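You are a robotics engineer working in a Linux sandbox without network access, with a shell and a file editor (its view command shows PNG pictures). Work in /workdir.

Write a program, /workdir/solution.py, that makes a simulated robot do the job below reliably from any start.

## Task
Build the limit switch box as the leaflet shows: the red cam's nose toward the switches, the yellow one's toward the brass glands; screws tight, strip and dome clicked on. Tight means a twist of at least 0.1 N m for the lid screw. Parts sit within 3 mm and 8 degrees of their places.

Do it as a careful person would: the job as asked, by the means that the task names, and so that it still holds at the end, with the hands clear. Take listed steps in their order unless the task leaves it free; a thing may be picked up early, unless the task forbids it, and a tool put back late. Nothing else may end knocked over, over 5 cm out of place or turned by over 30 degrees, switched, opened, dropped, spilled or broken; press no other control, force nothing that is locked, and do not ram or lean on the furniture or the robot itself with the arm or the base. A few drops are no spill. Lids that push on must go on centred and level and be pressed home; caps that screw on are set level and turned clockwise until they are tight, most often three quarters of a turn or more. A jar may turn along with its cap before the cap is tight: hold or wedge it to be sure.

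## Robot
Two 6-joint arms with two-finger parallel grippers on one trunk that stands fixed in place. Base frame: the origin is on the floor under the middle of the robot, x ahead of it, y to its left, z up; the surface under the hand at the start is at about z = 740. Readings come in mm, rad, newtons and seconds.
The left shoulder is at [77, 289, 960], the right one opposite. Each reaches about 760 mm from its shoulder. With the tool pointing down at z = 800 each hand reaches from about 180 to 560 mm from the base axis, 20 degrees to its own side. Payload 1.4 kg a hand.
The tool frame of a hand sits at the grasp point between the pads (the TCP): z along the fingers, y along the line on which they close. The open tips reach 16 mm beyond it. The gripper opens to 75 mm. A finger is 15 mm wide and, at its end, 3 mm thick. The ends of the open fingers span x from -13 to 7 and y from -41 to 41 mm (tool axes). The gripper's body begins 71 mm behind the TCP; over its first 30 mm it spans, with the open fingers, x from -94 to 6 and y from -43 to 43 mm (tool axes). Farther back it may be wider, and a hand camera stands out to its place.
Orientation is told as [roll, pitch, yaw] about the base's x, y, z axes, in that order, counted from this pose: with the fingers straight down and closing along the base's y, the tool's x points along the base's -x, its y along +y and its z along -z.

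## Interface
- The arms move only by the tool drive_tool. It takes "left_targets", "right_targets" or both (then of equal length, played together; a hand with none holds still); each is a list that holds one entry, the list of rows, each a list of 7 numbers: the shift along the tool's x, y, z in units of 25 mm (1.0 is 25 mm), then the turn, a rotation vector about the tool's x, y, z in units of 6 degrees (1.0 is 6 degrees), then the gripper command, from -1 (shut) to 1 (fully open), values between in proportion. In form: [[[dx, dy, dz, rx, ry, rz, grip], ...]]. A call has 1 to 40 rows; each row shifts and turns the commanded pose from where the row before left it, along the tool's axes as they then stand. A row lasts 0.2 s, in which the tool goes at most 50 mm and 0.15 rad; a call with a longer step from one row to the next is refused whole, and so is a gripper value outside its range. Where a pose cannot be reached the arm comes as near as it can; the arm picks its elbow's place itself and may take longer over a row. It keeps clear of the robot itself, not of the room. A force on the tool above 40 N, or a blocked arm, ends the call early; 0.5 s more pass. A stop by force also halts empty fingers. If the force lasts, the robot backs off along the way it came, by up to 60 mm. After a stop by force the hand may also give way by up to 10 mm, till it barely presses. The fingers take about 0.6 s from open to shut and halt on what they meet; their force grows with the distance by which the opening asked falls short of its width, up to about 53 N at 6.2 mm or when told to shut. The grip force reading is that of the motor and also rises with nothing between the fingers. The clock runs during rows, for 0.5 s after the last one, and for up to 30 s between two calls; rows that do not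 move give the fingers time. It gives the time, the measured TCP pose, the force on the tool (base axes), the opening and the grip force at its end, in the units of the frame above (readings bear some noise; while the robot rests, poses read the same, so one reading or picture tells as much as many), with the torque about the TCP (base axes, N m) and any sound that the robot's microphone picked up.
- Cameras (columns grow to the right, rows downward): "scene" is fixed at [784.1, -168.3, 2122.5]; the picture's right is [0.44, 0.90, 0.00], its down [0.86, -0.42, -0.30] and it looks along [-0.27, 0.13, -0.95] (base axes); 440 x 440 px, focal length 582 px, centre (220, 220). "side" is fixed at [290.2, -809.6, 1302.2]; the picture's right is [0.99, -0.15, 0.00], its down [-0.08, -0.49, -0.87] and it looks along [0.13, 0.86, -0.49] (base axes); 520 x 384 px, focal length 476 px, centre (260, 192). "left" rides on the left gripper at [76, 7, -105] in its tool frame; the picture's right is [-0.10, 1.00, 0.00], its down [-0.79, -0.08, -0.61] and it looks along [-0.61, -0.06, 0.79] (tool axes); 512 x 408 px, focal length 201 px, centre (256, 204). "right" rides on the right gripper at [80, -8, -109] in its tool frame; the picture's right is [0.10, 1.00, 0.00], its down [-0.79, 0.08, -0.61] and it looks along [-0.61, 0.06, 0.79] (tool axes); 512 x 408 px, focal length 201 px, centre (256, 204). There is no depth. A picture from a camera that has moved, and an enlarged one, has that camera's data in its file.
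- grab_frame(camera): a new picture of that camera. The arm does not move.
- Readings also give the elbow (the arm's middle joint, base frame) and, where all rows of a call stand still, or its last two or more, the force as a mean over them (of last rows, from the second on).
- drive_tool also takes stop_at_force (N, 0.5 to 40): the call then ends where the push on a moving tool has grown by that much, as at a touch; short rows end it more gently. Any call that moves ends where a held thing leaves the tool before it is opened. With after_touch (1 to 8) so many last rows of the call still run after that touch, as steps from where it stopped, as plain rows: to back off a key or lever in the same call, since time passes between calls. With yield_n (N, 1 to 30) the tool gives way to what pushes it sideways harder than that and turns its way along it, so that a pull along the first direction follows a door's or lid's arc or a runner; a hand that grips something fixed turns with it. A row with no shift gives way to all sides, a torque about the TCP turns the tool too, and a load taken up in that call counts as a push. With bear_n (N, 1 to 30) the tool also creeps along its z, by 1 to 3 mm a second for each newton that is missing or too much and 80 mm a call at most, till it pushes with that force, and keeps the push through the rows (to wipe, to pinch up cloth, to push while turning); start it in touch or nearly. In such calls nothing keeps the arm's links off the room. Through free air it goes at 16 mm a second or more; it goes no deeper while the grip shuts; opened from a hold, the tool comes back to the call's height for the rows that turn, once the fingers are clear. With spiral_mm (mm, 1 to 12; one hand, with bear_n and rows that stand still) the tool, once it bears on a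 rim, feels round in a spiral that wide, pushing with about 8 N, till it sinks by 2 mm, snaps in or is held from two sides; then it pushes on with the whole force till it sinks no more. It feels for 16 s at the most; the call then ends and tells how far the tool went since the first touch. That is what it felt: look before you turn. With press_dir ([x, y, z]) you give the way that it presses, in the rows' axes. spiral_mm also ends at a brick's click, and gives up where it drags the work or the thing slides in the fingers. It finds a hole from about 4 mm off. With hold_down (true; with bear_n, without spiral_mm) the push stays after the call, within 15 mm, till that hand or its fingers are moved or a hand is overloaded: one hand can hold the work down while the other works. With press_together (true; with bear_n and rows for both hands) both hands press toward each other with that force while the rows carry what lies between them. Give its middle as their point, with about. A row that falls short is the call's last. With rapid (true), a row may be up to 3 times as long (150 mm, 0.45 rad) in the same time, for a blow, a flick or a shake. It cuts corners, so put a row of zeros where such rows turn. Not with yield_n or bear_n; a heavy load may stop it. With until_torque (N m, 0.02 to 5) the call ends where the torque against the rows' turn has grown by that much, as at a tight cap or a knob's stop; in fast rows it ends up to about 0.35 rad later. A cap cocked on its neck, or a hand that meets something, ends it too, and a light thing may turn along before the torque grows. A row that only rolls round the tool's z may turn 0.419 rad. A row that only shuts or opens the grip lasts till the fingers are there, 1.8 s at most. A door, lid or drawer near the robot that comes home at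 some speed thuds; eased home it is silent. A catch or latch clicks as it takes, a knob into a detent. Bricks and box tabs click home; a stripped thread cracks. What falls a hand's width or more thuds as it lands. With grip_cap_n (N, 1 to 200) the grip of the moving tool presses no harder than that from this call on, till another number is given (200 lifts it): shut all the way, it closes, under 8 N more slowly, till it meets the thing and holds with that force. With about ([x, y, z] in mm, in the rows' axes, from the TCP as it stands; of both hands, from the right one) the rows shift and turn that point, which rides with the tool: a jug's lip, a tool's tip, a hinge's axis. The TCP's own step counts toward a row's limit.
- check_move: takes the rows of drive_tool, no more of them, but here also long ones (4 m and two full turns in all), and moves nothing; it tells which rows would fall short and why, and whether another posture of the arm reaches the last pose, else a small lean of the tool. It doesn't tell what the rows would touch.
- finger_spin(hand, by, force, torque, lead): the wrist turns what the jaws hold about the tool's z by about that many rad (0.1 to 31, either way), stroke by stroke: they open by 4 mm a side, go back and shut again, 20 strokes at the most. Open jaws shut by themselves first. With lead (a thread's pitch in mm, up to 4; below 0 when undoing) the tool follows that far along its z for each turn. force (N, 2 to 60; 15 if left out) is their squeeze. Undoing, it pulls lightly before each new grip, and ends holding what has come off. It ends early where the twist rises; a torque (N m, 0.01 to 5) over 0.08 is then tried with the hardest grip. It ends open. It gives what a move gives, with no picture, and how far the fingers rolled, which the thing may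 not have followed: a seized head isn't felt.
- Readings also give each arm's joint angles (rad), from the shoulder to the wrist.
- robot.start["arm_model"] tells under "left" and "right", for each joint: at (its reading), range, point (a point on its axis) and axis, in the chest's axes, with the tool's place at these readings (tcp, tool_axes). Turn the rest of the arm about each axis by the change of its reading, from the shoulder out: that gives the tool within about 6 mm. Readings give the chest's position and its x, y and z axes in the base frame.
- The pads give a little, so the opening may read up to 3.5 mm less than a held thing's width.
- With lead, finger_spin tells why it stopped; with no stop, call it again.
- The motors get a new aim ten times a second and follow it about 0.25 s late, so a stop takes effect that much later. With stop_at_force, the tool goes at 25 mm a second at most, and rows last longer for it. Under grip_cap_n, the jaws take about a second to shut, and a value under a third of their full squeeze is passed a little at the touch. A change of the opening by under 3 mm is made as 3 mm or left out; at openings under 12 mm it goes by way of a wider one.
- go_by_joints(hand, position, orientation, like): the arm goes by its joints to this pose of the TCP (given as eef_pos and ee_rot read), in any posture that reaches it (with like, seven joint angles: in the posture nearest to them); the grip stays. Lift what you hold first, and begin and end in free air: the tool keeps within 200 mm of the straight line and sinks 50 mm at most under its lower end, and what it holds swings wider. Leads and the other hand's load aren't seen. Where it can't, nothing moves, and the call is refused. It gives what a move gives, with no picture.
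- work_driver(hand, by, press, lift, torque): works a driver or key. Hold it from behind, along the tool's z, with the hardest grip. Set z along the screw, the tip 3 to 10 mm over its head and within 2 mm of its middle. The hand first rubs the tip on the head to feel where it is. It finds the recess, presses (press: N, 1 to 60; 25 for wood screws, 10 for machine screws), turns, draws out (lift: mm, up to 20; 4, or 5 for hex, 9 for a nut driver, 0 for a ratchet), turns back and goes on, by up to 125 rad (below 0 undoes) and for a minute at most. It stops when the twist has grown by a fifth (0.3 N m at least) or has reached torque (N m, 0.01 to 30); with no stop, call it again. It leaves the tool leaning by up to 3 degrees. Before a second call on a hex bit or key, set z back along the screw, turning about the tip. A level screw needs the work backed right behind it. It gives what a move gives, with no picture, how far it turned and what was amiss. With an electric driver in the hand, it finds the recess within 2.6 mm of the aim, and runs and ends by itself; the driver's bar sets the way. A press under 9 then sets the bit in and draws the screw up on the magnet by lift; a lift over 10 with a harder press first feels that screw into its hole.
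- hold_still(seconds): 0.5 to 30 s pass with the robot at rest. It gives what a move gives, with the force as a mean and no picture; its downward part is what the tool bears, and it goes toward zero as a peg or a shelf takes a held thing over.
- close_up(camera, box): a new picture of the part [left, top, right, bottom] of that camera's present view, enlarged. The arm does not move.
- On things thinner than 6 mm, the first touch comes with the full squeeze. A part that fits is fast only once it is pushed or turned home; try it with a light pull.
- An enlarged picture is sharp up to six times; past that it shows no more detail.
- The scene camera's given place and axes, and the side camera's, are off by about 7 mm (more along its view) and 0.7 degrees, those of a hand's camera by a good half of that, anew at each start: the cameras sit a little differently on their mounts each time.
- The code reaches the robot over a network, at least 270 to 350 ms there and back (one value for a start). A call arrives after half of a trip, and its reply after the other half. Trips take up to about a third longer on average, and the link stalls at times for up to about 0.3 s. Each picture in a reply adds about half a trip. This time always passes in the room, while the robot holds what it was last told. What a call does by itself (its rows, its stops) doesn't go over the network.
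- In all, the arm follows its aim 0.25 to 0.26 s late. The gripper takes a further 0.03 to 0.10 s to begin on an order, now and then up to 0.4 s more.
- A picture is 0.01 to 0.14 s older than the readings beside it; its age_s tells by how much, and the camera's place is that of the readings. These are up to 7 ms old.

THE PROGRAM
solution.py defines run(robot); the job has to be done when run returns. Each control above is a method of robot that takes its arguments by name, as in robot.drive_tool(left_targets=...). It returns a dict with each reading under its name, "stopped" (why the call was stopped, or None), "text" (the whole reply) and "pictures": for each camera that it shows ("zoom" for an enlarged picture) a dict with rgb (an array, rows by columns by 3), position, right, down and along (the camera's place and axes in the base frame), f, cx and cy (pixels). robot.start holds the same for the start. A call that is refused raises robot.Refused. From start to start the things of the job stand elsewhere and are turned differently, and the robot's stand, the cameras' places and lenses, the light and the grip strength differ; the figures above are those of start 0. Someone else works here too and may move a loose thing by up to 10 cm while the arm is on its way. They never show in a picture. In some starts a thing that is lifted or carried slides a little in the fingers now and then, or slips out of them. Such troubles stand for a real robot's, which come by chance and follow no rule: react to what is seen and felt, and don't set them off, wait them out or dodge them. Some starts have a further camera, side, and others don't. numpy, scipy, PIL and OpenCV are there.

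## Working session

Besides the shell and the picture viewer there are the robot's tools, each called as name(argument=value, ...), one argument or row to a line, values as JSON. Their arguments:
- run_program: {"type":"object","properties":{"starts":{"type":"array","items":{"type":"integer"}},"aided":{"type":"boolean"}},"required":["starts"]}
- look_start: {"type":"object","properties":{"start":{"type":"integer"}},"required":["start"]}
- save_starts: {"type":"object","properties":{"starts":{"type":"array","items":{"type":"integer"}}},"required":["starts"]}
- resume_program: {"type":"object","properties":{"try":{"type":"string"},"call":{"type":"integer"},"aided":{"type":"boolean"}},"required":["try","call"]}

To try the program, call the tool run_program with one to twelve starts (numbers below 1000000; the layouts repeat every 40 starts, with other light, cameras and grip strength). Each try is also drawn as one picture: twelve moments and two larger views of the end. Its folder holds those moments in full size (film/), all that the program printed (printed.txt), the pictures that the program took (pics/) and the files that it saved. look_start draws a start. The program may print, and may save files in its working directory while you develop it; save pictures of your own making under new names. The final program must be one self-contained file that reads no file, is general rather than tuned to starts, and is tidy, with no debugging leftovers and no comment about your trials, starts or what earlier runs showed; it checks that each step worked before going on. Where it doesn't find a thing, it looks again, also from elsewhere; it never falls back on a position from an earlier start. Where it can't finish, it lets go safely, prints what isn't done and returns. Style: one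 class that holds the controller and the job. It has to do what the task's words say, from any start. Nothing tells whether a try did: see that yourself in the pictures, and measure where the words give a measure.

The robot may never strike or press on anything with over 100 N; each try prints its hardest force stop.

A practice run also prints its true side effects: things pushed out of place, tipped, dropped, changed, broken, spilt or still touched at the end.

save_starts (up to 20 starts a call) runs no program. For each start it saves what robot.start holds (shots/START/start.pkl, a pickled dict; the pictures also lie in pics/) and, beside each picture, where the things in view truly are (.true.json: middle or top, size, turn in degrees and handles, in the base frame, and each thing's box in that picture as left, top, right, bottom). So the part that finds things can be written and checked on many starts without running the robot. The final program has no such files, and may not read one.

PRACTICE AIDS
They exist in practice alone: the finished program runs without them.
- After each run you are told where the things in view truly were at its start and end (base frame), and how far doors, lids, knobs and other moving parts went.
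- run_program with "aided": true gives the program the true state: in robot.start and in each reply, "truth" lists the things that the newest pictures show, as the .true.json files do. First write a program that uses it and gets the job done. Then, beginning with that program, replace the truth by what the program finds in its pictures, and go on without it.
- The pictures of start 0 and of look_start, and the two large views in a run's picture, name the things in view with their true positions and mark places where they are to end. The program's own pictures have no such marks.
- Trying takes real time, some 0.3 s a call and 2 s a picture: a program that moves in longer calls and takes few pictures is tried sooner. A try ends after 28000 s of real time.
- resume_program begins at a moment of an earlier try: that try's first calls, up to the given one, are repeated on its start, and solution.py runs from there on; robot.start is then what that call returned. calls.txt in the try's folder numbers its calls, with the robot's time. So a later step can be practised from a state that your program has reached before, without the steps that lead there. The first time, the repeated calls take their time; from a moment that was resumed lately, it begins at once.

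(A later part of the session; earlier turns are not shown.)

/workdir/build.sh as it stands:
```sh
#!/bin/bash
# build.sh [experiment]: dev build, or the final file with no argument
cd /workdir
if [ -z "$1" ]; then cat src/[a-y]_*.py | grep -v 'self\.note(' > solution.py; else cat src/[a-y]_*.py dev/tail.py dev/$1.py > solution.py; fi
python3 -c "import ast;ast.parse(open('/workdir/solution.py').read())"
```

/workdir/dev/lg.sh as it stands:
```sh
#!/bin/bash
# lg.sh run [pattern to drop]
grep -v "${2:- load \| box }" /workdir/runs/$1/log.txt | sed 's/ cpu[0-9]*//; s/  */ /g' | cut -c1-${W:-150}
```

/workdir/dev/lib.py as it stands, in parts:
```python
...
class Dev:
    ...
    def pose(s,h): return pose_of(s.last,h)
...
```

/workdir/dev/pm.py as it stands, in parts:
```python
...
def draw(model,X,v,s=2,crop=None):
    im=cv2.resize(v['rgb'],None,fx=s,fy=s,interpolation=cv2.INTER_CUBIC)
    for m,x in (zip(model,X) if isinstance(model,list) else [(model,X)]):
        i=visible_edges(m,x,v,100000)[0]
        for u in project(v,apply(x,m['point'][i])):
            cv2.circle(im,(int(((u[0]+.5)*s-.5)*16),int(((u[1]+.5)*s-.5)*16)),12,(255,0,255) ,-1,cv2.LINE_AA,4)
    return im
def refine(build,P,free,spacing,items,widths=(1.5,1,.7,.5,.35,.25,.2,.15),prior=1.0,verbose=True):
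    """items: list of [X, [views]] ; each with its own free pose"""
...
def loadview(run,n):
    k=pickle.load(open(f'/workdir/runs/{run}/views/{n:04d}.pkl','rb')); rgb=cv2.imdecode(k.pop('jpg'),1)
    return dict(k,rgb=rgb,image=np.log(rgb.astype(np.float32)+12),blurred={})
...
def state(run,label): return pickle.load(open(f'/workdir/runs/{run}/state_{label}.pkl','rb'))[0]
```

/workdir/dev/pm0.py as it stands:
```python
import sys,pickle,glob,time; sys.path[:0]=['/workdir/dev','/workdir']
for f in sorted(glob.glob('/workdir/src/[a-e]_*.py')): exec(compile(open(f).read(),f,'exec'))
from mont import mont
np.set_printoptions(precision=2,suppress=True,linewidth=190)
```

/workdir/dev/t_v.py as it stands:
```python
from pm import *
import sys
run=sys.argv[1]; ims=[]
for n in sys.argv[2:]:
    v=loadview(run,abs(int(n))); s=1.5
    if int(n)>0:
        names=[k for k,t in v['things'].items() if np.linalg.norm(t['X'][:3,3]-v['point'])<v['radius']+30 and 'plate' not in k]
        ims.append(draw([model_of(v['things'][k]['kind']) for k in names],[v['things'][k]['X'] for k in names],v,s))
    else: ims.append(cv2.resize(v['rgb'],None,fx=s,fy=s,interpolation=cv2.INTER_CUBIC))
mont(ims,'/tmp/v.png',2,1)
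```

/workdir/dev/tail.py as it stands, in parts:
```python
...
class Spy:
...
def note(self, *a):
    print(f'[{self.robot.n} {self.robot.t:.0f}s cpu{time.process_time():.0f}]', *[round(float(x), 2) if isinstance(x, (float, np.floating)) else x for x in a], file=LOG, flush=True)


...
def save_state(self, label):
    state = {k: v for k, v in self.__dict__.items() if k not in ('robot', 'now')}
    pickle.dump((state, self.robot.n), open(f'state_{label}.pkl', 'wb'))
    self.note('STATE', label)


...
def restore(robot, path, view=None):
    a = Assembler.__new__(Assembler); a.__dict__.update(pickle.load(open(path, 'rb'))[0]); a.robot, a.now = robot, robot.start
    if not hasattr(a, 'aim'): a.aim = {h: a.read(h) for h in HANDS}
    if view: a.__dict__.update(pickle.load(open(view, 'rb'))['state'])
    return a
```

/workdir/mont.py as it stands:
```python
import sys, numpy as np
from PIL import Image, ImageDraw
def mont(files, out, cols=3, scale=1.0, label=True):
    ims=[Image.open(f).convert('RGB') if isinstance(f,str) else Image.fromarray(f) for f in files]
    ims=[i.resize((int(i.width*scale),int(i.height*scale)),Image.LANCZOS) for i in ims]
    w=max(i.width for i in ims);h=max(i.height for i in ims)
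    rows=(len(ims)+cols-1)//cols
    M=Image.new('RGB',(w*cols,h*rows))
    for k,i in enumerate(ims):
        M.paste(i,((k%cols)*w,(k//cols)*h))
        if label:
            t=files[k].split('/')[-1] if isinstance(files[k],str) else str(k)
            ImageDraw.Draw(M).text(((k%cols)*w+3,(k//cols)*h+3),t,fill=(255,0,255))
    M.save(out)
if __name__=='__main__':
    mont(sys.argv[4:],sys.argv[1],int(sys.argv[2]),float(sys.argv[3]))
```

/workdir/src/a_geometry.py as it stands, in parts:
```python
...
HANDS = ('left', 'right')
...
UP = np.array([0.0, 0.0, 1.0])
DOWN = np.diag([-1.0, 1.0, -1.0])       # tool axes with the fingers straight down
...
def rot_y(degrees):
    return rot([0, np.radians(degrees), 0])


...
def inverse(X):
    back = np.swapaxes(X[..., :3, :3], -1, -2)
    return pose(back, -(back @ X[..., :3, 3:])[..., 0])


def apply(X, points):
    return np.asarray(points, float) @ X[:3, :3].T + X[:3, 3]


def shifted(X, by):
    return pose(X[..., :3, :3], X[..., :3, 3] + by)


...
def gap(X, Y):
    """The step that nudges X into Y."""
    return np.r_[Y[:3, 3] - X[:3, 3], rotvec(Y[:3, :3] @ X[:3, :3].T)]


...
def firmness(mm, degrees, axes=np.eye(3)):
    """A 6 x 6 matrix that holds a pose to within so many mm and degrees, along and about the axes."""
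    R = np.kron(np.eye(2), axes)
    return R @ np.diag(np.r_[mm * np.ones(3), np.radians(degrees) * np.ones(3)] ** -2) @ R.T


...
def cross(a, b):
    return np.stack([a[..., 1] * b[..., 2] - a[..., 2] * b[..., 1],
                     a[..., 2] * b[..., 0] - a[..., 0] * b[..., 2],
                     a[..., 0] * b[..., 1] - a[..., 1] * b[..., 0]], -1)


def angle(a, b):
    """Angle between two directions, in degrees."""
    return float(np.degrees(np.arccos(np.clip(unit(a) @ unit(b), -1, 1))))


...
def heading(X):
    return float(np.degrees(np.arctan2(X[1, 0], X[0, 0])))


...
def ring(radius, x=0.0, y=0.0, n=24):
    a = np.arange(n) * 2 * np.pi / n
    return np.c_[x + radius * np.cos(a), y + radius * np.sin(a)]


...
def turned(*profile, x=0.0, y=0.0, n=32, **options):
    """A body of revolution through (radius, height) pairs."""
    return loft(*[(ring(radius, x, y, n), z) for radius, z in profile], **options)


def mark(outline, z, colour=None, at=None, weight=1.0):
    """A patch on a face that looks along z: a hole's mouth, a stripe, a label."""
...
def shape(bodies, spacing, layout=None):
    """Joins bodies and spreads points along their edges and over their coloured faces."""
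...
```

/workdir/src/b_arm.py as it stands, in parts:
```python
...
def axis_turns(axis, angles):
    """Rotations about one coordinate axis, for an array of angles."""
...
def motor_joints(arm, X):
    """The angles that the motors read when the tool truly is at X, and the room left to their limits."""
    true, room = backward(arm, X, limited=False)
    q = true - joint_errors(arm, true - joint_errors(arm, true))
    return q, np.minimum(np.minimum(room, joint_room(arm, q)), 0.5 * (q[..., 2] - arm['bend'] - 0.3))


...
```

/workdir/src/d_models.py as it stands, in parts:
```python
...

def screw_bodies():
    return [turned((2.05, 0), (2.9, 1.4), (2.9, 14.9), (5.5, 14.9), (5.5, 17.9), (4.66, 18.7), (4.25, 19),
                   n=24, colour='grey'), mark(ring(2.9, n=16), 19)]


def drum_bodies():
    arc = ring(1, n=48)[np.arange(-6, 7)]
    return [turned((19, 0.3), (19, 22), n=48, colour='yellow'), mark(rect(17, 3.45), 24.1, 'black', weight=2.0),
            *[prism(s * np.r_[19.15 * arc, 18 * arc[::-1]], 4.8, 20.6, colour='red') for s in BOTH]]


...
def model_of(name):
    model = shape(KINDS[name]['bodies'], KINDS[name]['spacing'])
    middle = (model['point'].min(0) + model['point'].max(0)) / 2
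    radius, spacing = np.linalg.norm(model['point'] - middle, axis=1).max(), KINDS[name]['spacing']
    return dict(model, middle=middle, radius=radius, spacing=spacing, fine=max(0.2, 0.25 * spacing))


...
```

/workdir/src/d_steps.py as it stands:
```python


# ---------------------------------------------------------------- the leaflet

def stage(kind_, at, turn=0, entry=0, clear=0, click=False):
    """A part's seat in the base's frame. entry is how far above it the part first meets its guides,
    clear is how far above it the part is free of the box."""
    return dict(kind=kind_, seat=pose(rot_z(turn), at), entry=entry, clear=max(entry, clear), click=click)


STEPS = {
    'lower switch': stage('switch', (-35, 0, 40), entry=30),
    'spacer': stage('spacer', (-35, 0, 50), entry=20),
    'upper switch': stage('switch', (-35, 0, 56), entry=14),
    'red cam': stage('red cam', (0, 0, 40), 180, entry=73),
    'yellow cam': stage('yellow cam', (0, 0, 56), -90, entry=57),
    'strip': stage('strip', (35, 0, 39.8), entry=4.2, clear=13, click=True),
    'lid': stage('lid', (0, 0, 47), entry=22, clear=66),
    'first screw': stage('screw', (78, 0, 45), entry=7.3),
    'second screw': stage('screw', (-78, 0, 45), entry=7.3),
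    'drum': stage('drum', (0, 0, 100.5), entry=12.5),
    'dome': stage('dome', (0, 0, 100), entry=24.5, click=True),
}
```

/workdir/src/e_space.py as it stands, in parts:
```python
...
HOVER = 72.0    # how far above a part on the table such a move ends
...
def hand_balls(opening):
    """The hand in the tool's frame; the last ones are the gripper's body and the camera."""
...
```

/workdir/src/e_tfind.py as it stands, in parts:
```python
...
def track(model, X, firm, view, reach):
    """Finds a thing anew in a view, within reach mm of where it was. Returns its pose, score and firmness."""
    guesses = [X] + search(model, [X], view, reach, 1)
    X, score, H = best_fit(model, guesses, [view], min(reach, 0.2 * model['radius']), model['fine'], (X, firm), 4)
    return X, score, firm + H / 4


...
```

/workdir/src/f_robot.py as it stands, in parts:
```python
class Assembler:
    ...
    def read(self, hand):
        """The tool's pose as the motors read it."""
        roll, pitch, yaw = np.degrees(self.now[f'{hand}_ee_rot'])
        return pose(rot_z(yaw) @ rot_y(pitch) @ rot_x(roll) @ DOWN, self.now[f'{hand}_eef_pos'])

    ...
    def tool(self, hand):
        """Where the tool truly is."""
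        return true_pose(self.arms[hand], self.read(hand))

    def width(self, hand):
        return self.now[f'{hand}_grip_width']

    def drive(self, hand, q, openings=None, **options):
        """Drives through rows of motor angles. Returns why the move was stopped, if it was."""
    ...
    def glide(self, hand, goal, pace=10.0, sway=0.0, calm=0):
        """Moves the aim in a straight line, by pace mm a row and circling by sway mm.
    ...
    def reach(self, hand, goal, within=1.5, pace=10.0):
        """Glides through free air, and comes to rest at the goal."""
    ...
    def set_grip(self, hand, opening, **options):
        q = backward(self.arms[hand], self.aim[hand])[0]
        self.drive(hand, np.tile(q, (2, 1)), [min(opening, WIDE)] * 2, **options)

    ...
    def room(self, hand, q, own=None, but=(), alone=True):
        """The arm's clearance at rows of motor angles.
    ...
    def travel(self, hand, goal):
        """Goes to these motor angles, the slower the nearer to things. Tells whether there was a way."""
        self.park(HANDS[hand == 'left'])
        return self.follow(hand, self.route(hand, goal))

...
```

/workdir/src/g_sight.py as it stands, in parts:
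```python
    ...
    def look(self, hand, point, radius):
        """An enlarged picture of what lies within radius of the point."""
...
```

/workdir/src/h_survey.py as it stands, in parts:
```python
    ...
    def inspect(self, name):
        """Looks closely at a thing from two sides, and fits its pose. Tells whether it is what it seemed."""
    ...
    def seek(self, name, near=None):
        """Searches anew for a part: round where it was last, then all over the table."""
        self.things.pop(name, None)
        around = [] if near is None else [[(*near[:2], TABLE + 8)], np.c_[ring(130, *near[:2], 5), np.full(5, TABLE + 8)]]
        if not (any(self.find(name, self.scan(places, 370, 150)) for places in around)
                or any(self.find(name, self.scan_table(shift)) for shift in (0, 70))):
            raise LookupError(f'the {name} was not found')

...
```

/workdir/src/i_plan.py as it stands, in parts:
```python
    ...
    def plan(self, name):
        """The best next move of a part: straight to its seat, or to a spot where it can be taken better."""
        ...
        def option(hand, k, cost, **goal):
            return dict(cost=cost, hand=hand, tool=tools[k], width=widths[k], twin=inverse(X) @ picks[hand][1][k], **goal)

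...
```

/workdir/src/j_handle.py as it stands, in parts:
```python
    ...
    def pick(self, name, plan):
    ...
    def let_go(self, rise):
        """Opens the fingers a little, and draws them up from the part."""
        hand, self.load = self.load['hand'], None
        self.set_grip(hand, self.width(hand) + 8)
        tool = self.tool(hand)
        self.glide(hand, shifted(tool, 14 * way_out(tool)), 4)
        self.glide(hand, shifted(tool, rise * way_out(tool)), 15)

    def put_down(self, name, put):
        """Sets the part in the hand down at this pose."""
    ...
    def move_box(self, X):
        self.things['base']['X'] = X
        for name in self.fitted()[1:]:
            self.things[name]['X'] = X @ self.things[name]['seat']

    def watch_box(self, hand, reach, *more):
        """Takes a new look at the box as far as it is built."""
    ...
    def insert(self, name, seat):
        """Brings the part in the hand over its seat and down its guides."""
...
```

```bash
cd /workdir; dev/lg.sh 019_start17 'lower ' | sed -n '/STATE strip/,$p' | cut -c1-150
```

```text
[51 947s] STATE strip
[51 947s] PLAN lid right 0.3 False 55 15.0
[54 952s] watch lid 1.05 0.16 [ 0.71 0.94 -0.43]
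[56 956s] watch lid 1.04 0.22 [0.54 0.33 0.11]
[58 960s] watch lid 1.03 0.32 [ 0.3 -0.02 -0.03]
 [60] drive_tool {'grip_cap_n': 200} None 
[60 966s] grip lid 53.1 55 52.0 [-1.1 -1.39 -0.65]
[63 970s] load lid 1.03 1.04 [ 1.97 0.08 0.23 -0.02 0.15 0.22]
[65 975s] load lid 0.97 0.96 [ 2.07 0.13 0.07 -0.08 0.18 0.21]
[66 975s] box 0.64 [-0.97 -1.26 1.32 0.34 -0.41 0.18] [0.18 0.22 0.34]
[66 975s] OFFSET [ 0.49 -0.3 86.25 -1.29 -1. -0.3 ] [-2.1, -2.8, -5.1]
[69 982s] load lid 0.97 0.98 [ 2.07 0.09 0.02 -0.01 0.18 0.2 ]
[70 982s] box 0.64 [ 0.09 -0.09 -0.23 -0.03 0.01 -0.05] [0.16 0.18 0.31]
[70 982s] OFFSET [-0.71 -0.59 77.39 -0.15 -0.01 0.17] [-0.8, 0.2, -3.2]
[72 988s] load lid 0.97 0.97 [2.01 0.07 0.13 0. 0.14 0.24]
[73 988s] box 0.65 [ 1.31 -0.08 0.32 -0.2 -0.42 -0.08] [0.14 0.18 0.34]
[73 988s] OFFSET [ 0.89 -0.95 26.46 -0.22 0.28 0.13] [0.0, 0.0, -2.3]
[75 992s] load lid 0.96 0.97 [ 2.06 0.06 0.13 -0.02 0.19 0.24]
[76 992s] box 0.65 [-0.21 0.3 0.14 -0.06 -0.02 0.05] [0.13 0.17 0.32]
[76 992s] OFFSET [-0.45 0.79 26.2 -0.21 0.38 0.07] [-0.1, -0.9, -3.7]
[78 996s] load lid 0.97 0.96 [ 2.09 0.09 0.15 -0.06 0.27 0.22]
[79 996s] box 0.64 [-0.37 0.21 0.15 -0.15 -0.04 -0.03] [0.13 0.17 0.31]
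[79 996s] OFFSET [ 0.09 0.73 25.26 -0.07 0.09 0.14] [-0.3, -0.1, -3.2]
[81 1002s] load lid 0.96 0.95 [2.01 0.04 0.22 0.02 0.2 0.26]
[82 1002s] box 0.6 [ 0.13 0.22 0.04 -0.06 0.05 -0.01] [0.13 0.17 0.32]
[82 1002s] OFFSET [ 0.26 0.61 17.07 0.41 0.09 -0.09] [0.8, 0.2, -1.5]
[84 1006s] load lid 0.91 0.91 [ 1.97 0.13 0.19 -0.03 0.11 0.24]
[85 1006s] box 0.68 [ 0.16 0.02 -0.34 0.01 -0.08 0.07] [0.12 0.12 0.26]
[85 1006s] OFFSET [ 0.05 0.66 0.97 0.23 -0.23 -0.31] [-1.6, -1.8, -2.5]
[88 1013s] STATE lid
[88 1013s] PLAN first screw right 3.05 False 11.0 45.0
[91 1021s] watch first screw 0.86 2.54 [ 1.56 -0.68 -0.34]
[94 1029s] watch first screw 0.53 1.31 [-0.67 0.44 -0.97]
[94 1029s] Traceback (most recent call last):
 File "solution.py", line 1920, in run
 a.pick(name, p)
 ~~~~~~^^^^^^^^^
 File "solution.py", line 1693, in pick
 self.watch(hand, name, 4)
 ~~~~~~~~~~^^^^^^^^^^^^^^^
 File "solution.py", line 1676, in watch
 raise RuntimeError(f'the {name} is not where it was')
RuntimeError: the first screw is not where it was
```

```bash
cd /workdir/dev; export OMP_NUM_THREADS=1 OPENBLAS_NUM_THREADS=1; python3 t_v.py 019_start17 91 94 79 85
```

```text
(no output)
```

View /tmp/v.png

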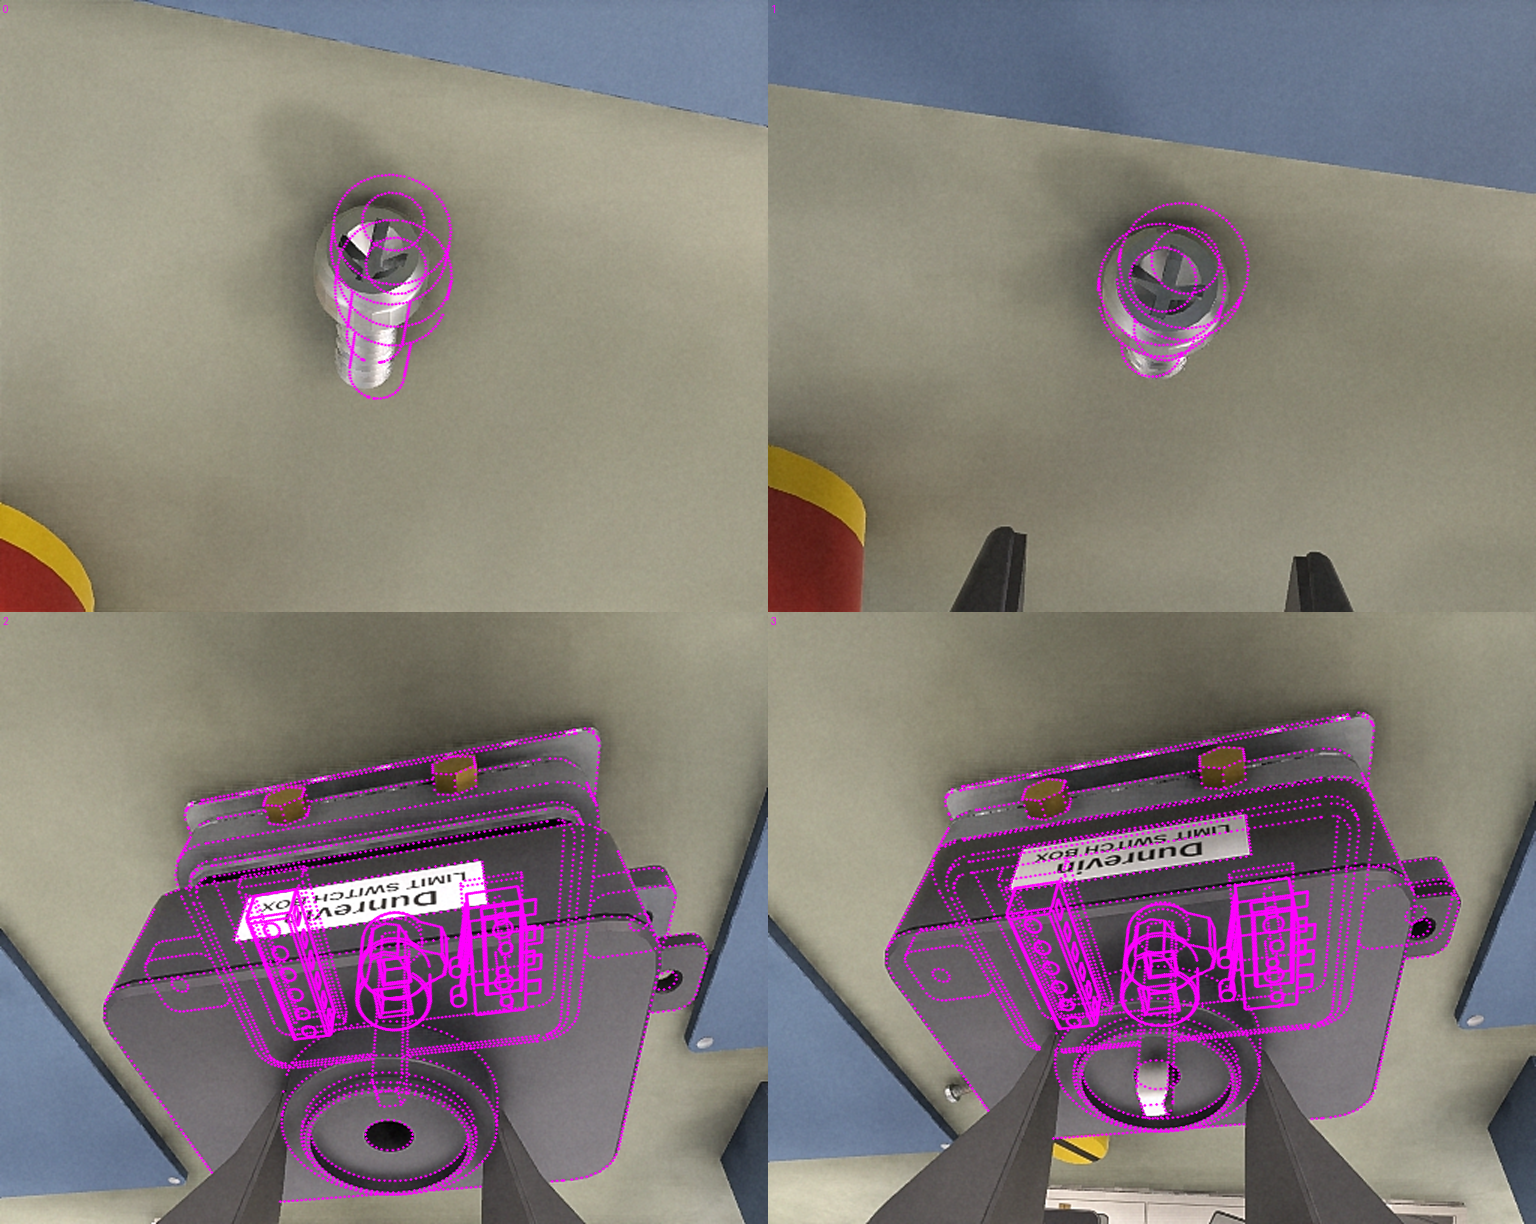

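```bash
cd /workdir; cat > src/k_screw.py <<'E'

    # ------------------------------------------------------------ turning a screw

    def on_head(self, name, tilt, headings, sunk):
        """Tool poses that pinch the head of a screw which has sunk so far, for these headings about it."""
        R = axis_turns(2, np.radians(headings)) @ rot_y(tilt) @ DOWN
        lowest = shifted(STEPS[name]['seat'], max(HEAD - 1.5 - sunk, HEAD - THREAD) * UP)[:3, 3]
        return self.things['base']['X'] @ pose(R, lowest - R @ [-3, 0, 16])

    def strokes(self, name):
        """The widest stroke that a hand has room for on a screw: its span, the hand, its tilt and its first heading."""
        options, headings = [], np.arange(0, 360, 5)
        for hand, tilt in itertools.product(HANDS, (20, 30, 10, 40)):
            free = np.ones(len(headings), bool)
            for rise in (0, HOVER):
                q, slack = motor_joints(self.arms[hand], shifted(self.on_head(name, tilt, headings, THREAD), rise * UP))
                free &= slack > 0.1
                if free.any():
                    free[free] = self.room(hand, q[free], hand_balls(18.0)[30:], [name]) > 3
            spans = np.array([np.argmin(np.r_[np.roll(free[::-1], k + 1), False]) for k in range(len(free))]) * 5 - 5
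            span = min(spans.max(), 100)
            options.append((span, hand, tilt, headings[spans.argmax()] - (spans.max() - span) / 2))
        return max(options, key=lambda option: option[0] - 0.5 * abs(option[2] - 22))
E
cat >> src/d_steps.py <<'E'
HEAD = 14.9     # a screw's length below its head
THREAD = 7.8    # how far it sinks from its seat till it is tight, 1 mm to the turn
E
cat > dev/exp3.py <<'E'


def place(a, name):
    a.tag = name
    if name not in a.things: a.seek(name)
    for k in range(3):
        p = a.plan(name); a.note('PLAN', name, p['hand'], p['cost'], 'put' in p, p['width'], angle((p.get('seat', p.get('put')) @ p['tool'])[:3, 2], -UP))
        a.pick(name, p)
        if 'seat' in p: break
        a.put_down(name, p['put'])
        if not a.inspect(name): a.seek(name, p['put'][:3, 3])
    a.insert(name, p['seat']); a.let_go(STEPS[name]['clear'] + 30)
    a.things[name]['seat'] = p['seat']; a.move_box(a.things['base']['X']); save_state(a, name.replace(' ', '_'))


def twist(a, hand, name):
    r = a.tool(hand)[:3, 3] - a.things[name]['X'][:3, 3]
    return (np.array(a.now[f'{hand}_wrist_torque']) + cross(r / 1000, np.array(a.now[f'{hand}_ft_force'])))[2]


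def tighten(a, name):
    span, hand, tilt, first = a.strokes(name); a.note('STROKES', span, hand, tilt, first)
    H = np.linspace(first, first - span, int(span / 8) + 2); mid = H.mean()
    a.travel(hand, motor_joints(a.arms[hand], shifted(a.on_head(name, tilt, mid, 0), 60 * UP))[0]); a.set_grip(hand, 18)
    a.watch_box(hand, 8); a.reach(hand, shifted(a.on_head(name, tilt, mid, 0), 12 * UP)); a.watch_box(hand, 3)
    a.look(hand, apply(a.things[name]['X'], 15 * UP), 20)
    a.glide(hand, a.on_head(name, tilt, mid, 0), 3, calm=7); sunk = 0
    Q = lambda H: motor_joints(a.arms[hand], a.on_head(name, tilt, H, sunk))[0]
    a.drive(hand, Q(np.linspace(mid, first, 8)))
    for k in range(int(9.5 * 360 / span)):
        a.set_grip(hand, 0, grip_cap_n=22); w = a.width(hand)
        a.drive(hand, Q(H)); t = twist(a, hand, name); F = a.now[f'{hand}_ft_force']; w2 = a.width(hand)
        off = gap(a.on_head(name, tilt, H[-1], sunk), a.tool(hand)) * [1, 1, 1, 57, 57, 57]
        sunk = min(sunk + span / 360, THREAD)
        a.set_grip(hand, 17); a.drive(hand, Q(H[::-1]))
        a.note('stroke', k, w, w2, t, twist(a, hand, name), F, off)
        if k % 2 == 0: a.look(hand, apply(a.things[name]['X'], 12 * UP), 20)
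    a.glide(hand, shifted(a.tool(hand), 60 * UP)); a.watch_box(hand, 8)


def run(robot):
    robot = Spy(robot); a = restore(robot, '/workdir/runs/019_start17/state_lid.pkl')
    del a.things['second screw']
    try:
        place(a, 'first screw'); tighten(a, 'first screw')
    except Exception:
        a.note(traceback.format_exc()); print('FAILED')
E
sed -i "s/(78, 0, 45), entry=7.3)/(78, 0, 45), entry=7.3, clear=25)/; s/(-78, 0, 45), entry=7.3)/(-78, 0, 45), entry=7.3, clear=25)/" src/d_steps.py; ./build.sh exp3; tail -8 runs/019_start17/calls.txt
```

```text
483 1010.8 s drive_tool
484 1013.0 s drive_tool
485 1019.3 s drive_tool
486 1021.0 s drive_tool
487 1021.3 s close_up
488 1025.4 s drive_tool
489 1028.6 s drive_tool
490 1029.0 s close_up
```

resume_program(
  try="019_start17",
  call=484,
  aided=true,
)

```text
start 17: the program ran to its end; ended at 1203 s after 97 calls; force stops 0; side effects: none; picture: runs/020_start17/film.png
truly, at the start (base frame, mm): switch box base middle [361.0, -59.0, 796.0], turned -90.0 degrees; micro switch middle [361.0, 192.0, 756.0], turned -90.0 degrees; micro switch middle [382.0, 122.0, 753.0], turned -77.0 degrees; switch spacer middle [268.0, 19.0, 743.0], turned -84.0 degrees; red cam middle [240.0, 257.0, 748.0], turned 65.0 degrees; yellow cam middle [490.0, 276.0, 750.0], turned 104.0 degrees; switch box lid middle [466.0, -313.0, 777.0], turned -22.0 degrees; beacon drum middle [524.0, -143.0, 752.0], turned -148.0 degrees; terminal strip middle [412.0, -192.0, 748.0], turned -120.0 degrees; lid screw middle [438.0, -12.0, 744.0], turned 139.0 degrees; lid screw middle [479.0, -201.0, 744.0], turned 94.0 degrees; clear dome middle [246.0, -365.0, 755.0], turned 134.0 degrees; electric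 cross screwdriver middle [535.0, 163.0, 899.0], turned -91.0 degrees; way bar (green end pushed in: it drives in; red: o middle [531.0, 163.0, 848.0], slid to 5.0 (shut -5.0, open 5.0); electric cross screwdriver shaft middle [536.0, 163.0, 795.0], turned to 0.0 degrees (shut 0.0, open 360.0); leaflet middle [727.0, -102.0, 873.0], turned -102.0 degrees
truly, at the end (base frame, mm): switch box base middle [361.0, -59.0, 796.0], turned -90.0 degrees; micro switch middle [364.0, -27.0, 785.0], turned -90.0 degrees; micro switch middle [364.0, -27.0, 801.0], turned -90.0 degrees; switch spacer middle [364.0, -24.0, 793.0], turned -91.0 degrees; red cam middle [364.0, -56.0, 788.0], turned 90.0 degrees; yellow cam middle [360.0, -59.0, 804.0], turned -180.0 degrees; switch box lid middle [364.0, -59.0, 816.0], turned -90.0 degrees; beacon drum middle [524.0, -143.0, 752.0], turned -148.0 degrees; terminal strip middle [363.0, -94.0, 788.0], turned -89.0 degrees; lid screw middle [438.0, -12.0, 744.0], turned 139.0 degrees; lid screw middle [363.0, -137.0, 792.0], turned 13.0 degrees; clear dome middle [246.0, -365.0, 755.0], turned 134.0 degrees; way bar (green end pushed in: it drives in; red: o middle [531.0, 163.0, 848.0], slid to 5.0 (shut -5.0, open 5.0); electric cross screwdriver shaft middle [536.0, 163.0, 795.0], turned to 0.0 degrees (shut 0.0, open 360.0); leaflet middle [727.0, -102.0, 873.0], turned -102.0 degrees; electric cross screwdriver middle [535.0, 163.0, 899.0], turned -91.0 degrees
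truly, parts that move: way bar (green end pushed in: it drives in; red: o slides from -5 (shut) to 5 (open) mm: 5 at the start, 5 to 5 on the way, 5 at the end; electric cross screwdriver shaft turns from 0 (shut) to 360 (open) degrees: 0 at the start, 0 to 0 on the way, 0 at the end
FAILED
```

```bash
cd /workdir; dev/lg.sh 020_start17 'lower \|grip_cap' | cut -c1-170
```

```text
[0 0s] PLAN first screw right 3.05 False 11.0 45.0
[3 1021s] watch first screw 1.0 2.6 [ 1.63 -1.78 0.05]
[6 1029s] watch first screw 1.0 1.32 [-0.67 0.66 0.33]
[8 1033s] watch first screw 0.98 0.2 [-0.36 0.71 -0.24]
[10 1038s] grip first screw 9.7 11.0 30.0 [-1.74 0.21 -2.19]
[13 1042s] load first screw 1.08 1.09 [ 0.72 0.09 1.36 -0.23 -1. -0.21]
[15 1051s] load first screw 1.13 1.13 [ 0.76 0.12 1.56 -0.23 -0.47 -0.18]
[16 1051s] box 0.67 [-0.55 -1.28 -1.39 0.42 0.93 -0.15] [0.18 0.1 0.15]
[16 1051s] OFFSET [-2.52 0.4 57.88 0.65 -0.23 0.54] [-0.9, -1.1, 0.6]
[18 1056s] load first screw 1.14 1.15 [ 0.81 0.12 1.35 -0.32 -0.72 -0.27]
[19 1056s] box 0.68 [ 0.16 -0.27 -0.07 0.05 0. 0.06] [0.16 0.09 0.13]
[19 1056s] OFFSET [ 0.13 -0.57 34.62 0.04 -0.71 0.13] [0.8, 0.5, 0.1]
[21 1060s] load first screw 1.1 1.12 [ 0.45 0.1 1.39 -0.16 -1.5 -0.18]
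[22 1060s] box 0.67 [ 0.15 0.13 -0.22 -0.03 -0.1 -0.09] [0.17 0.1 0.12]
[22 1060s] OFFSET [ 1.5 0.39 9.77 0. -0.77 -0.01] [-1.4, 0.5, -0.4]
[24 1064s] load first screw 1.05 1.04 [-0.26 0.19 0.19 -0.44 -5.53 -0.55]
[25 1064s] box 0.68 [-0.19 0.19 0.11 0.02 0.04 0.04] [0.17 0.09 0.12]
[25 1064s] OFFSET [ 1.76 0.13 11.27 1.14 -3.94 0.2 ] [-0.4, 1.4, 1.1]
[27 1069s] load first screw 1.04 1.15 [-0.01 0.12 0.76 -0.23 -4.03 -0.33]
[27 1069s] SLID [ 0.11 0.19 2.84 -0.29 0.17 -0.27]
[28 1069s] box 0.66 [ 0.18 -0.01 -0.21 0.09 -0.09 0. ] [0.17 0.1 0.12]
[28 1069s] OFFSET [-1.76 -0.72 9.49 -1.62 5.33 -0.47] [-0.6, -0.1, -0.6]
[30 1078s] load first screw 1.11 1.12 [ 0.04 0.07 -0.4 -0.16 -0.69 -0.23]
[31 1078s] box 0.62 [-0.11 0.07 0.16 -0.25 0.16 0.22] [0.18 0.1 0.13]
[31 1078s] OFFSET [-0.49 -0.84 0.99 -0.21 0.16 -0.22] [0.3, 0.6, -0.5]
[34 1084s] STATE first_screw
[34 1084s] STROKES 60 right 30 50.0
[37 1087s] box 0.6 [-1.13 1.51 0.75 0.05 -0.12 0.04] [0.37 0.23 0.22]
[40 1095s] box 0.54 [ 0.89 -1. -0.77 -0.15 0.13 0.01] [0.32 0.25 0.18]
[47 1110s] stroke 0 9.7 9.7 0.07 0.0 [0.7, -2.9, 2.6] [ 0.02 -1.35 0.44 0.13 0.12 -0.08]
[52 1119s] stroke 1 9.7 9.7 0.02 -0.05 [1.5, -0.4, 0.9] [ 0.33 -1.04 0.71 0.04 0.19 -0.17]
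[56 1127s] stroke 2 9.9 9.9 0.04 -0.06 [0.6, -2.3, 0.0] [ 0.46 -1.67 0.87 0.05 0.38 0.23]
[61 1136s] stroke 3 9.7 9.4 0.05 -0.08 [1.8, -2.0, 0.8] [ 0.35 -2.09 0.42 0.14 0.3 0.32]
[65 1145s] stroke 4 9.7 9.7 0.02 -0.05 [1.5, -0.2, 0.5] [ 0.17 -2.04 -0.13 -0.26 0.2 -0.04]
[70 1154s] stroke 5 9.7 9.7 0.04 -0.05 [1.3, -1.7, 0.4] [ 0.43 -1.99 1.89 0.15 0.31 0.09]
[74 1162s] stroke 6 9.4 9.2 0.05 -0.05 [2.0, -1.0, 0.5] [ 0.44 -2.09 1.74 0.13 0.25 0.29]
[79 1171s] stroke 7 9.2 9.2 0.02 -0.07 [0.6, -1.2, 2.6] [ 0.25 -2.7 1.11 0.08 0.47 -0.11]
[83 1179s] stroke 8 9.4 9.2 0.03 -0.02 [0.9, -1.3, 1.6] [ 0.17 -3.01 1.9 0.07 0.72 0.03]
[88 1188s] stroke 9 9.2 9.2 -0.0 -0.01 [-0.2, -2.4, 1.7] [ 0.33 -2.11 2.24 0.32 0.31 0.19]
[92 1197s] stroke 10 9.2 9.2 0.02 -0.05 [0.7, -0.2, 1.4] [-0.23 -3.81 1.57 -0.12 0.41 0.05]
 [95] drive_tool {} stopped in row 4 (right hand): the held thing left the tool; the commanded pose is now the measured one stopped in row 4 (right ha
[96 1202s] Traceback (most recent call last):
 File "solution.py", line 1979, in run
 place(a, 'first screw'); tighten(a, 'first screw')
 ~~~~~~~^^^^^^^^^^^^^^^^^^
 File "solution.py", line 1969, in tighten
 a.set_grip(hand, 17); a.drive(hand, Q(H[::-1]))
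 ~~~~~~~^^^^^^^^^^^^^^^^^^
 File "solution.py", line 1189, in drive
 self.now = self.robot.drive_tool(**{f'{hand}_targets': [rows[first:first + 40]]}, **options)
 ~~~~~~~~~~~~~~~~~~~~~^^^^^^^^^^^^^^^^^^^^^^^^^^^^^^^^^^^^^^^^^^^^^^^^^^^^^^^^^^^^
 File "solution.py", line 1880, in call
 r = getattr(s.r, name)(**k)
 ~~~~~~~~~~~~^^
Refused: row 1 steps farther than a row can; nothing moved
```

```bash
cd /workdir/dev; export OMP_NUM_THREADS=1 OPENBLAS_NUM_THREADS=1; sed -i "s/v=loadview(run,abs(int(n))); s=1.5/v=loadview(run,abs(int(n))); s=1.0 if len(sys.argv)>6 else 1.25/; s/mont(ims,'\/tmp\/v.png',2,1)/mont(ims,'\/tmp\/v.png',3 if len(ims)>4 else 2,1)/" t_v.py; python3 - <<'E'
s=open('t_v.py').read()
s=s.replace("and 'plate' not in k]","and 'plate' not in k and not ('seat' in v['things'].get('lid',{}) and k in list(STEPS)[:6])]")
open('t_v.py','w').write(s)
E
python3 t_v.py 020_start17 -18 24 28 40 -41 -93
```

```text
(no output)
```

View /tmp/v.png

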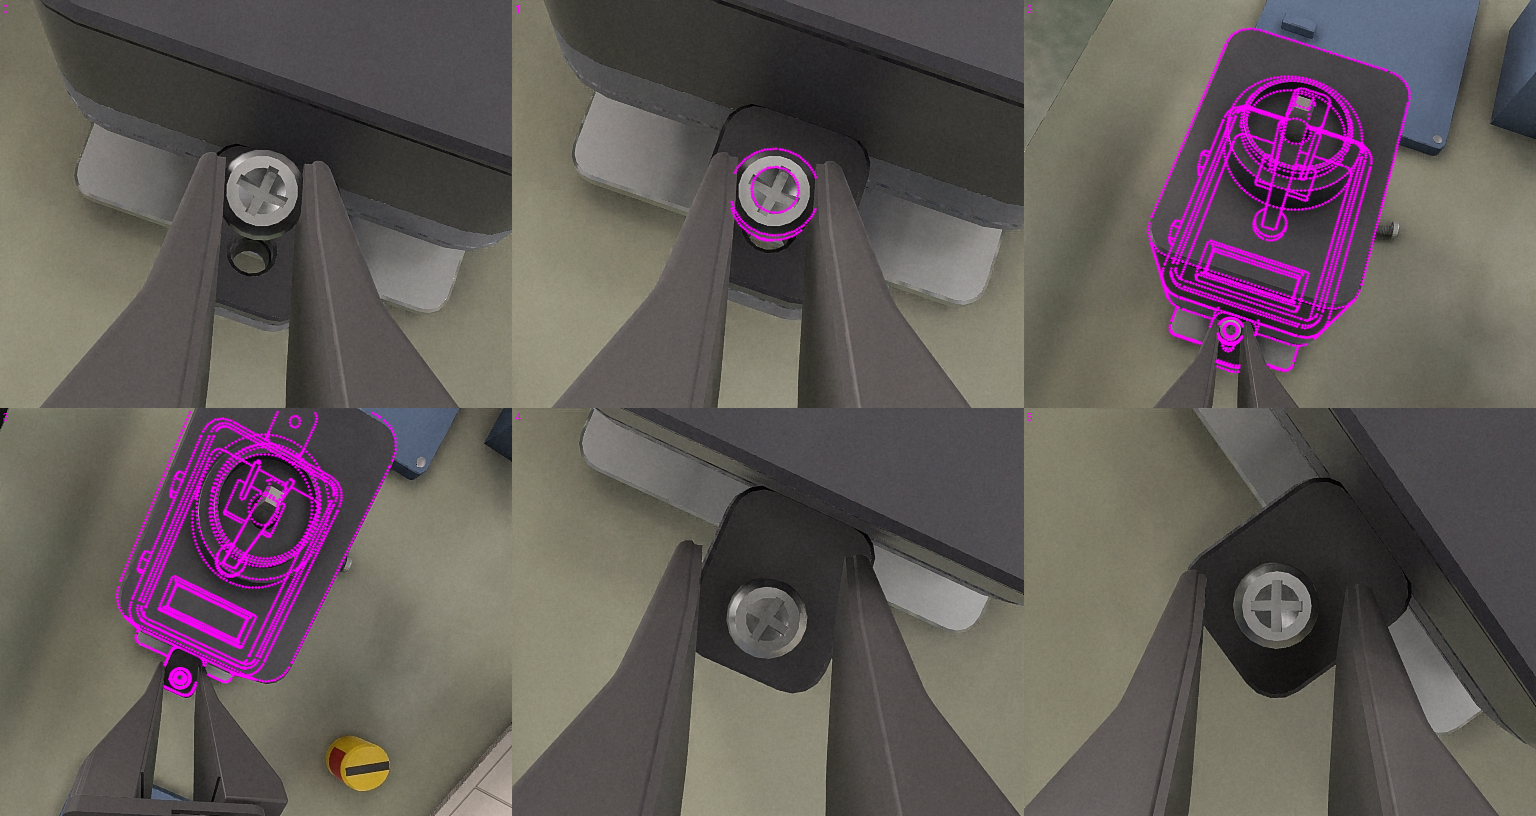

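```bash
cd /workdir/dev; export OMP_NUM_THREADS=1 OPENBLAS_NUM_THREADS=1; cat > fit_screw.py <<'E'
from pm import *
def build(P):
    return [turned((P['t'], 0), (P['r'], P['c']), (P['r'], P['L']), (5.5, P['L']), (5.5, P['h']), (P['f'], P['H']), n=32, colour='grey'), mark(ring(P['k'], n=16), P['H'])]
R='020_start17'; items=[]
for n in (3,6,8): items.append([loadview(R,8)['things']['first screw']['X'],[loadview(R,n)]]); items[-1][0]=track(model_of('screw'),items[-1][0],firmness(3,2),items[-1][1][0],6)[0]
hand=[]
for n in (13,15,18,21,24,27,30):
    v=loadview(R,n); X=v['tool']@loadview(R,18)['load']['G']; items.append([X,[v],(X,firmness(1,2))]); hand.append(items[-1])
import glob
for run in ('012_start0','012_start6','012_start33'):
    S=state(run,'survey')
    for f in sorted(glob.glob(f'/workdir/runs/{run}/views/*.pkl'))[-6:]:
        v=loadview(run,int(f[-8:-4]))
        for nm in ('first screw','second screw'):
            if nm in S['things'] and np.linalg.norm(S['things'][nm]['X'][:3,3]-v['point'])<25:
                X,sc,_=track(model_of('screw'),S['things'][nm]['X'],firmness(3,2),v,6); items.append([X,[v]]); print(run,v['n'],round(sc,2))
P=refine(build,dict(t=2.05,r=2.9,c=1.4,L=14.9,h=17.9,f=4.25,H=19,k=2.9),['t','r','c','L','h','f','H','k'],.2,items,widths=(.4,.3,.2,.15,.1,.08))
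for it in hand: v=it[1][0]; print(v['n'],gap(loadview(R,13)['load']['taken'],inverse(v['tool'])@it[0])*[1,1,1,57,57,57])
M=shape(build(P),.3)
mont([draw(M,it[0],it[1][0],3)[412:812,568:968] for it in [items[k] for k in (0,1,2,3,5,9,10,11,12,13,14,15)]],'/tmp/v.png',4,.9)
E
python3 fit_screw.py
```

```text
012_start0 157 0.61
012_start0 159 0.54
012_start0 166 0.68
012_start0 168 0.55
012_start6 161 0.62
012_start6 165 0.68
012_start6 167 0.73
012_start6 169 0.73
012_start33 164 0.64
012_start33 166 0.69
012_start33 168 0.66
012_start33 170 0.63
{'t': 1.94, 'r': 2.99, 'c': 1.53, 'L': 15.26, 'h': 18.26, 'f': 4.45, 'H': 19.43, 'k': 2.96}
13 [-0.3   0.81  3.24 -1.71 -0.17 -1.62]
15 [-0.33  0.83  3.25 -1.14 -0.2  -2.23]
18 [-0.28  0.85  3.17 -1.29 -0.22 -2.22]
21 [-0.59  0.89  3.41 -1.66 -0.58 -1.92]
24 [-0.97  0.31  3.11  0.16 -2.04 -1.3 ]
27 [-0.55  0.67  3.36 -1.34 -0.56 -1.36]
30 [-0.25  0.91  2.65 -2.29 -1.04 -1.57]
```

View /tmp/v.png

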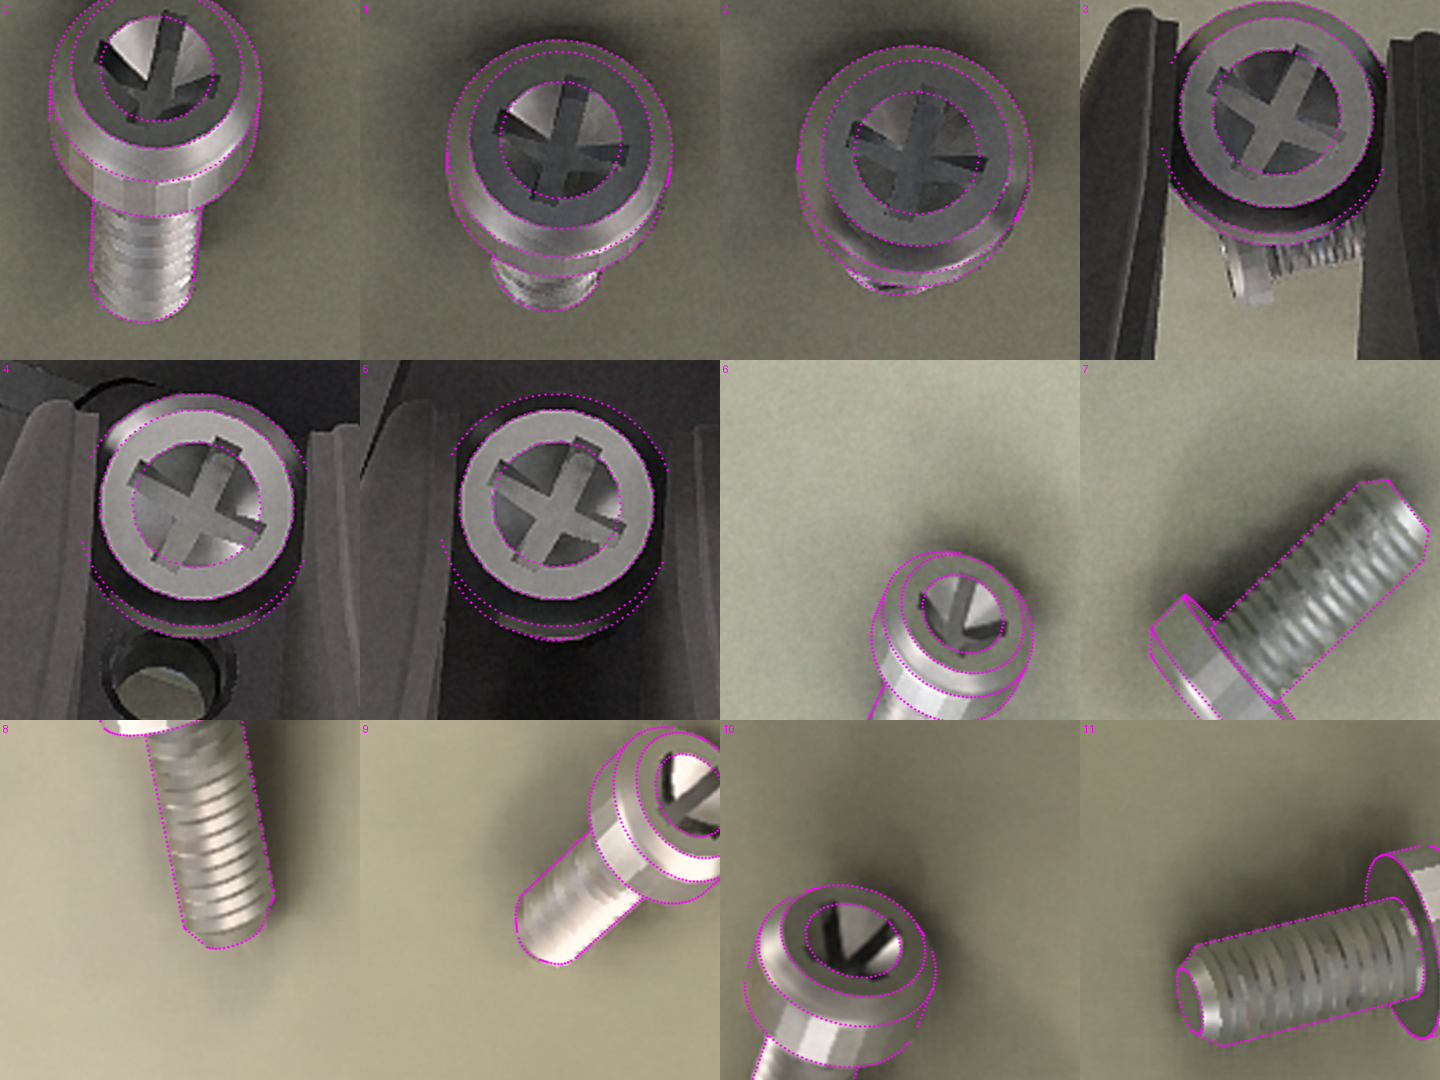

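```bash
cd /workdir; python3 - <<'E'
p='src/d_models.py'; s=open(p).read()
a=s.index("def screw_bodies"); b=s.index("def drum_bodies")
s=s[:a]+'''def screw_bodies():
    return [turned((1.9, 0), (2.93, 1.5), (2.93, 15), (5.42, 15), (5.42, 17.9), (4.36, 19.05), colour='grey'),
            mark(ring(2.9, n=16), 19.05, weight=0.5)]


'''+s[b:]
open(p,'w').write(s)
p='src/k_screw.py'; s=open(p).read()
s=s.replace("def on_head(self, name, tilt, headings, sunk)","def on_head(self, name, tilt, headings, rise)")
s=s.replace("max(HEAD - 1.5 - sunk, HEAD - THREAD) * UP","(STEPS[name]['entry'] + rise) * UP")
s=s.replace("pose(R, lowest - R @ [-3, 0, 16])","pose(R, lowest - R @ [-4.5, 0, 16])")
s=s.replace("shifted(self.on_head(name, tilt, headings, THREAD), rise * UP)","self.on_head(name, tilt, headings, rise)")
open(p,'w').write(s)
p='dev/exp3.py'; s=open(p).read()
a=s.index("def tighten")
s=s[:a]+'''def tighten(a, name):
    span, hand, tilt, first = a.strokes(name); a.note('STROKES', span, hand, tilt, first)
    H = np.linspace(first, first - span, int(span / 8) + 2); mid = H.mean()
    a.travel(hand, motor_joints(a.arms[hand], a.on_head(name, tilt, H[-1], 60))[0]); a.set_grip(hand, 18)
    a.watch_box(hand, 8); a.reach(hand, a.on_head(name, tilt, H[-1], 18)); a.watch_box(hand, 3)
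    a.glide(hand, a.on_head(name, tilt, H[-1], -1.5), 3, calm=7)
    tight = 0
    for k in range(int(11 * 360 / span)):
        q = motor_joints(a.arms[hand], a.on_head(name, tilt, H, -1.5))[0]; n = len(q)
        st = a.drive(hand, np.vstack([q[::-1], q]), [17] * n + [0] * n, grip_cap_n=22)
        t = twist(a, hand, name)
        off = gap(a.on_head(name, tilt, H[-1], 0), a.tool(hand)) * [1, 1, 1, 57, 57, 57]
        v = a.look(hand, apply(a.things[name]['X'], 12 * UP), 20) if k % 3 == 0 or t > 0.1 else None
        a.note('stroke', k, a.width(hand), a.now[f'{hand}_grip_force'], t, a.now[f'{hand}_ft_force'], off)
        if st: break
        if k % 6 == 5: a.watch_box(hand, 3)
        tight += t > 0.14
        if tight > 3: break
    a.set_grip(hand, 17); a.glide(hand, shifted(a.tool(hand), 60 * UP)); a.watch_box(hand, 8); save_state(a, 'tight')


def run(robot):
    robot = Spy(robot); a = restore(robot, '/workdir/runs/020_start17/state_first_screw.pkl')
    try:
        tighten(a, 'first screw')
    except Exception:
        a.note(traceback.format_exc()); print('FAILED')
'''
open(p,'w').write(s)
E
./build.sh exp3
```

```text
(no output)
```

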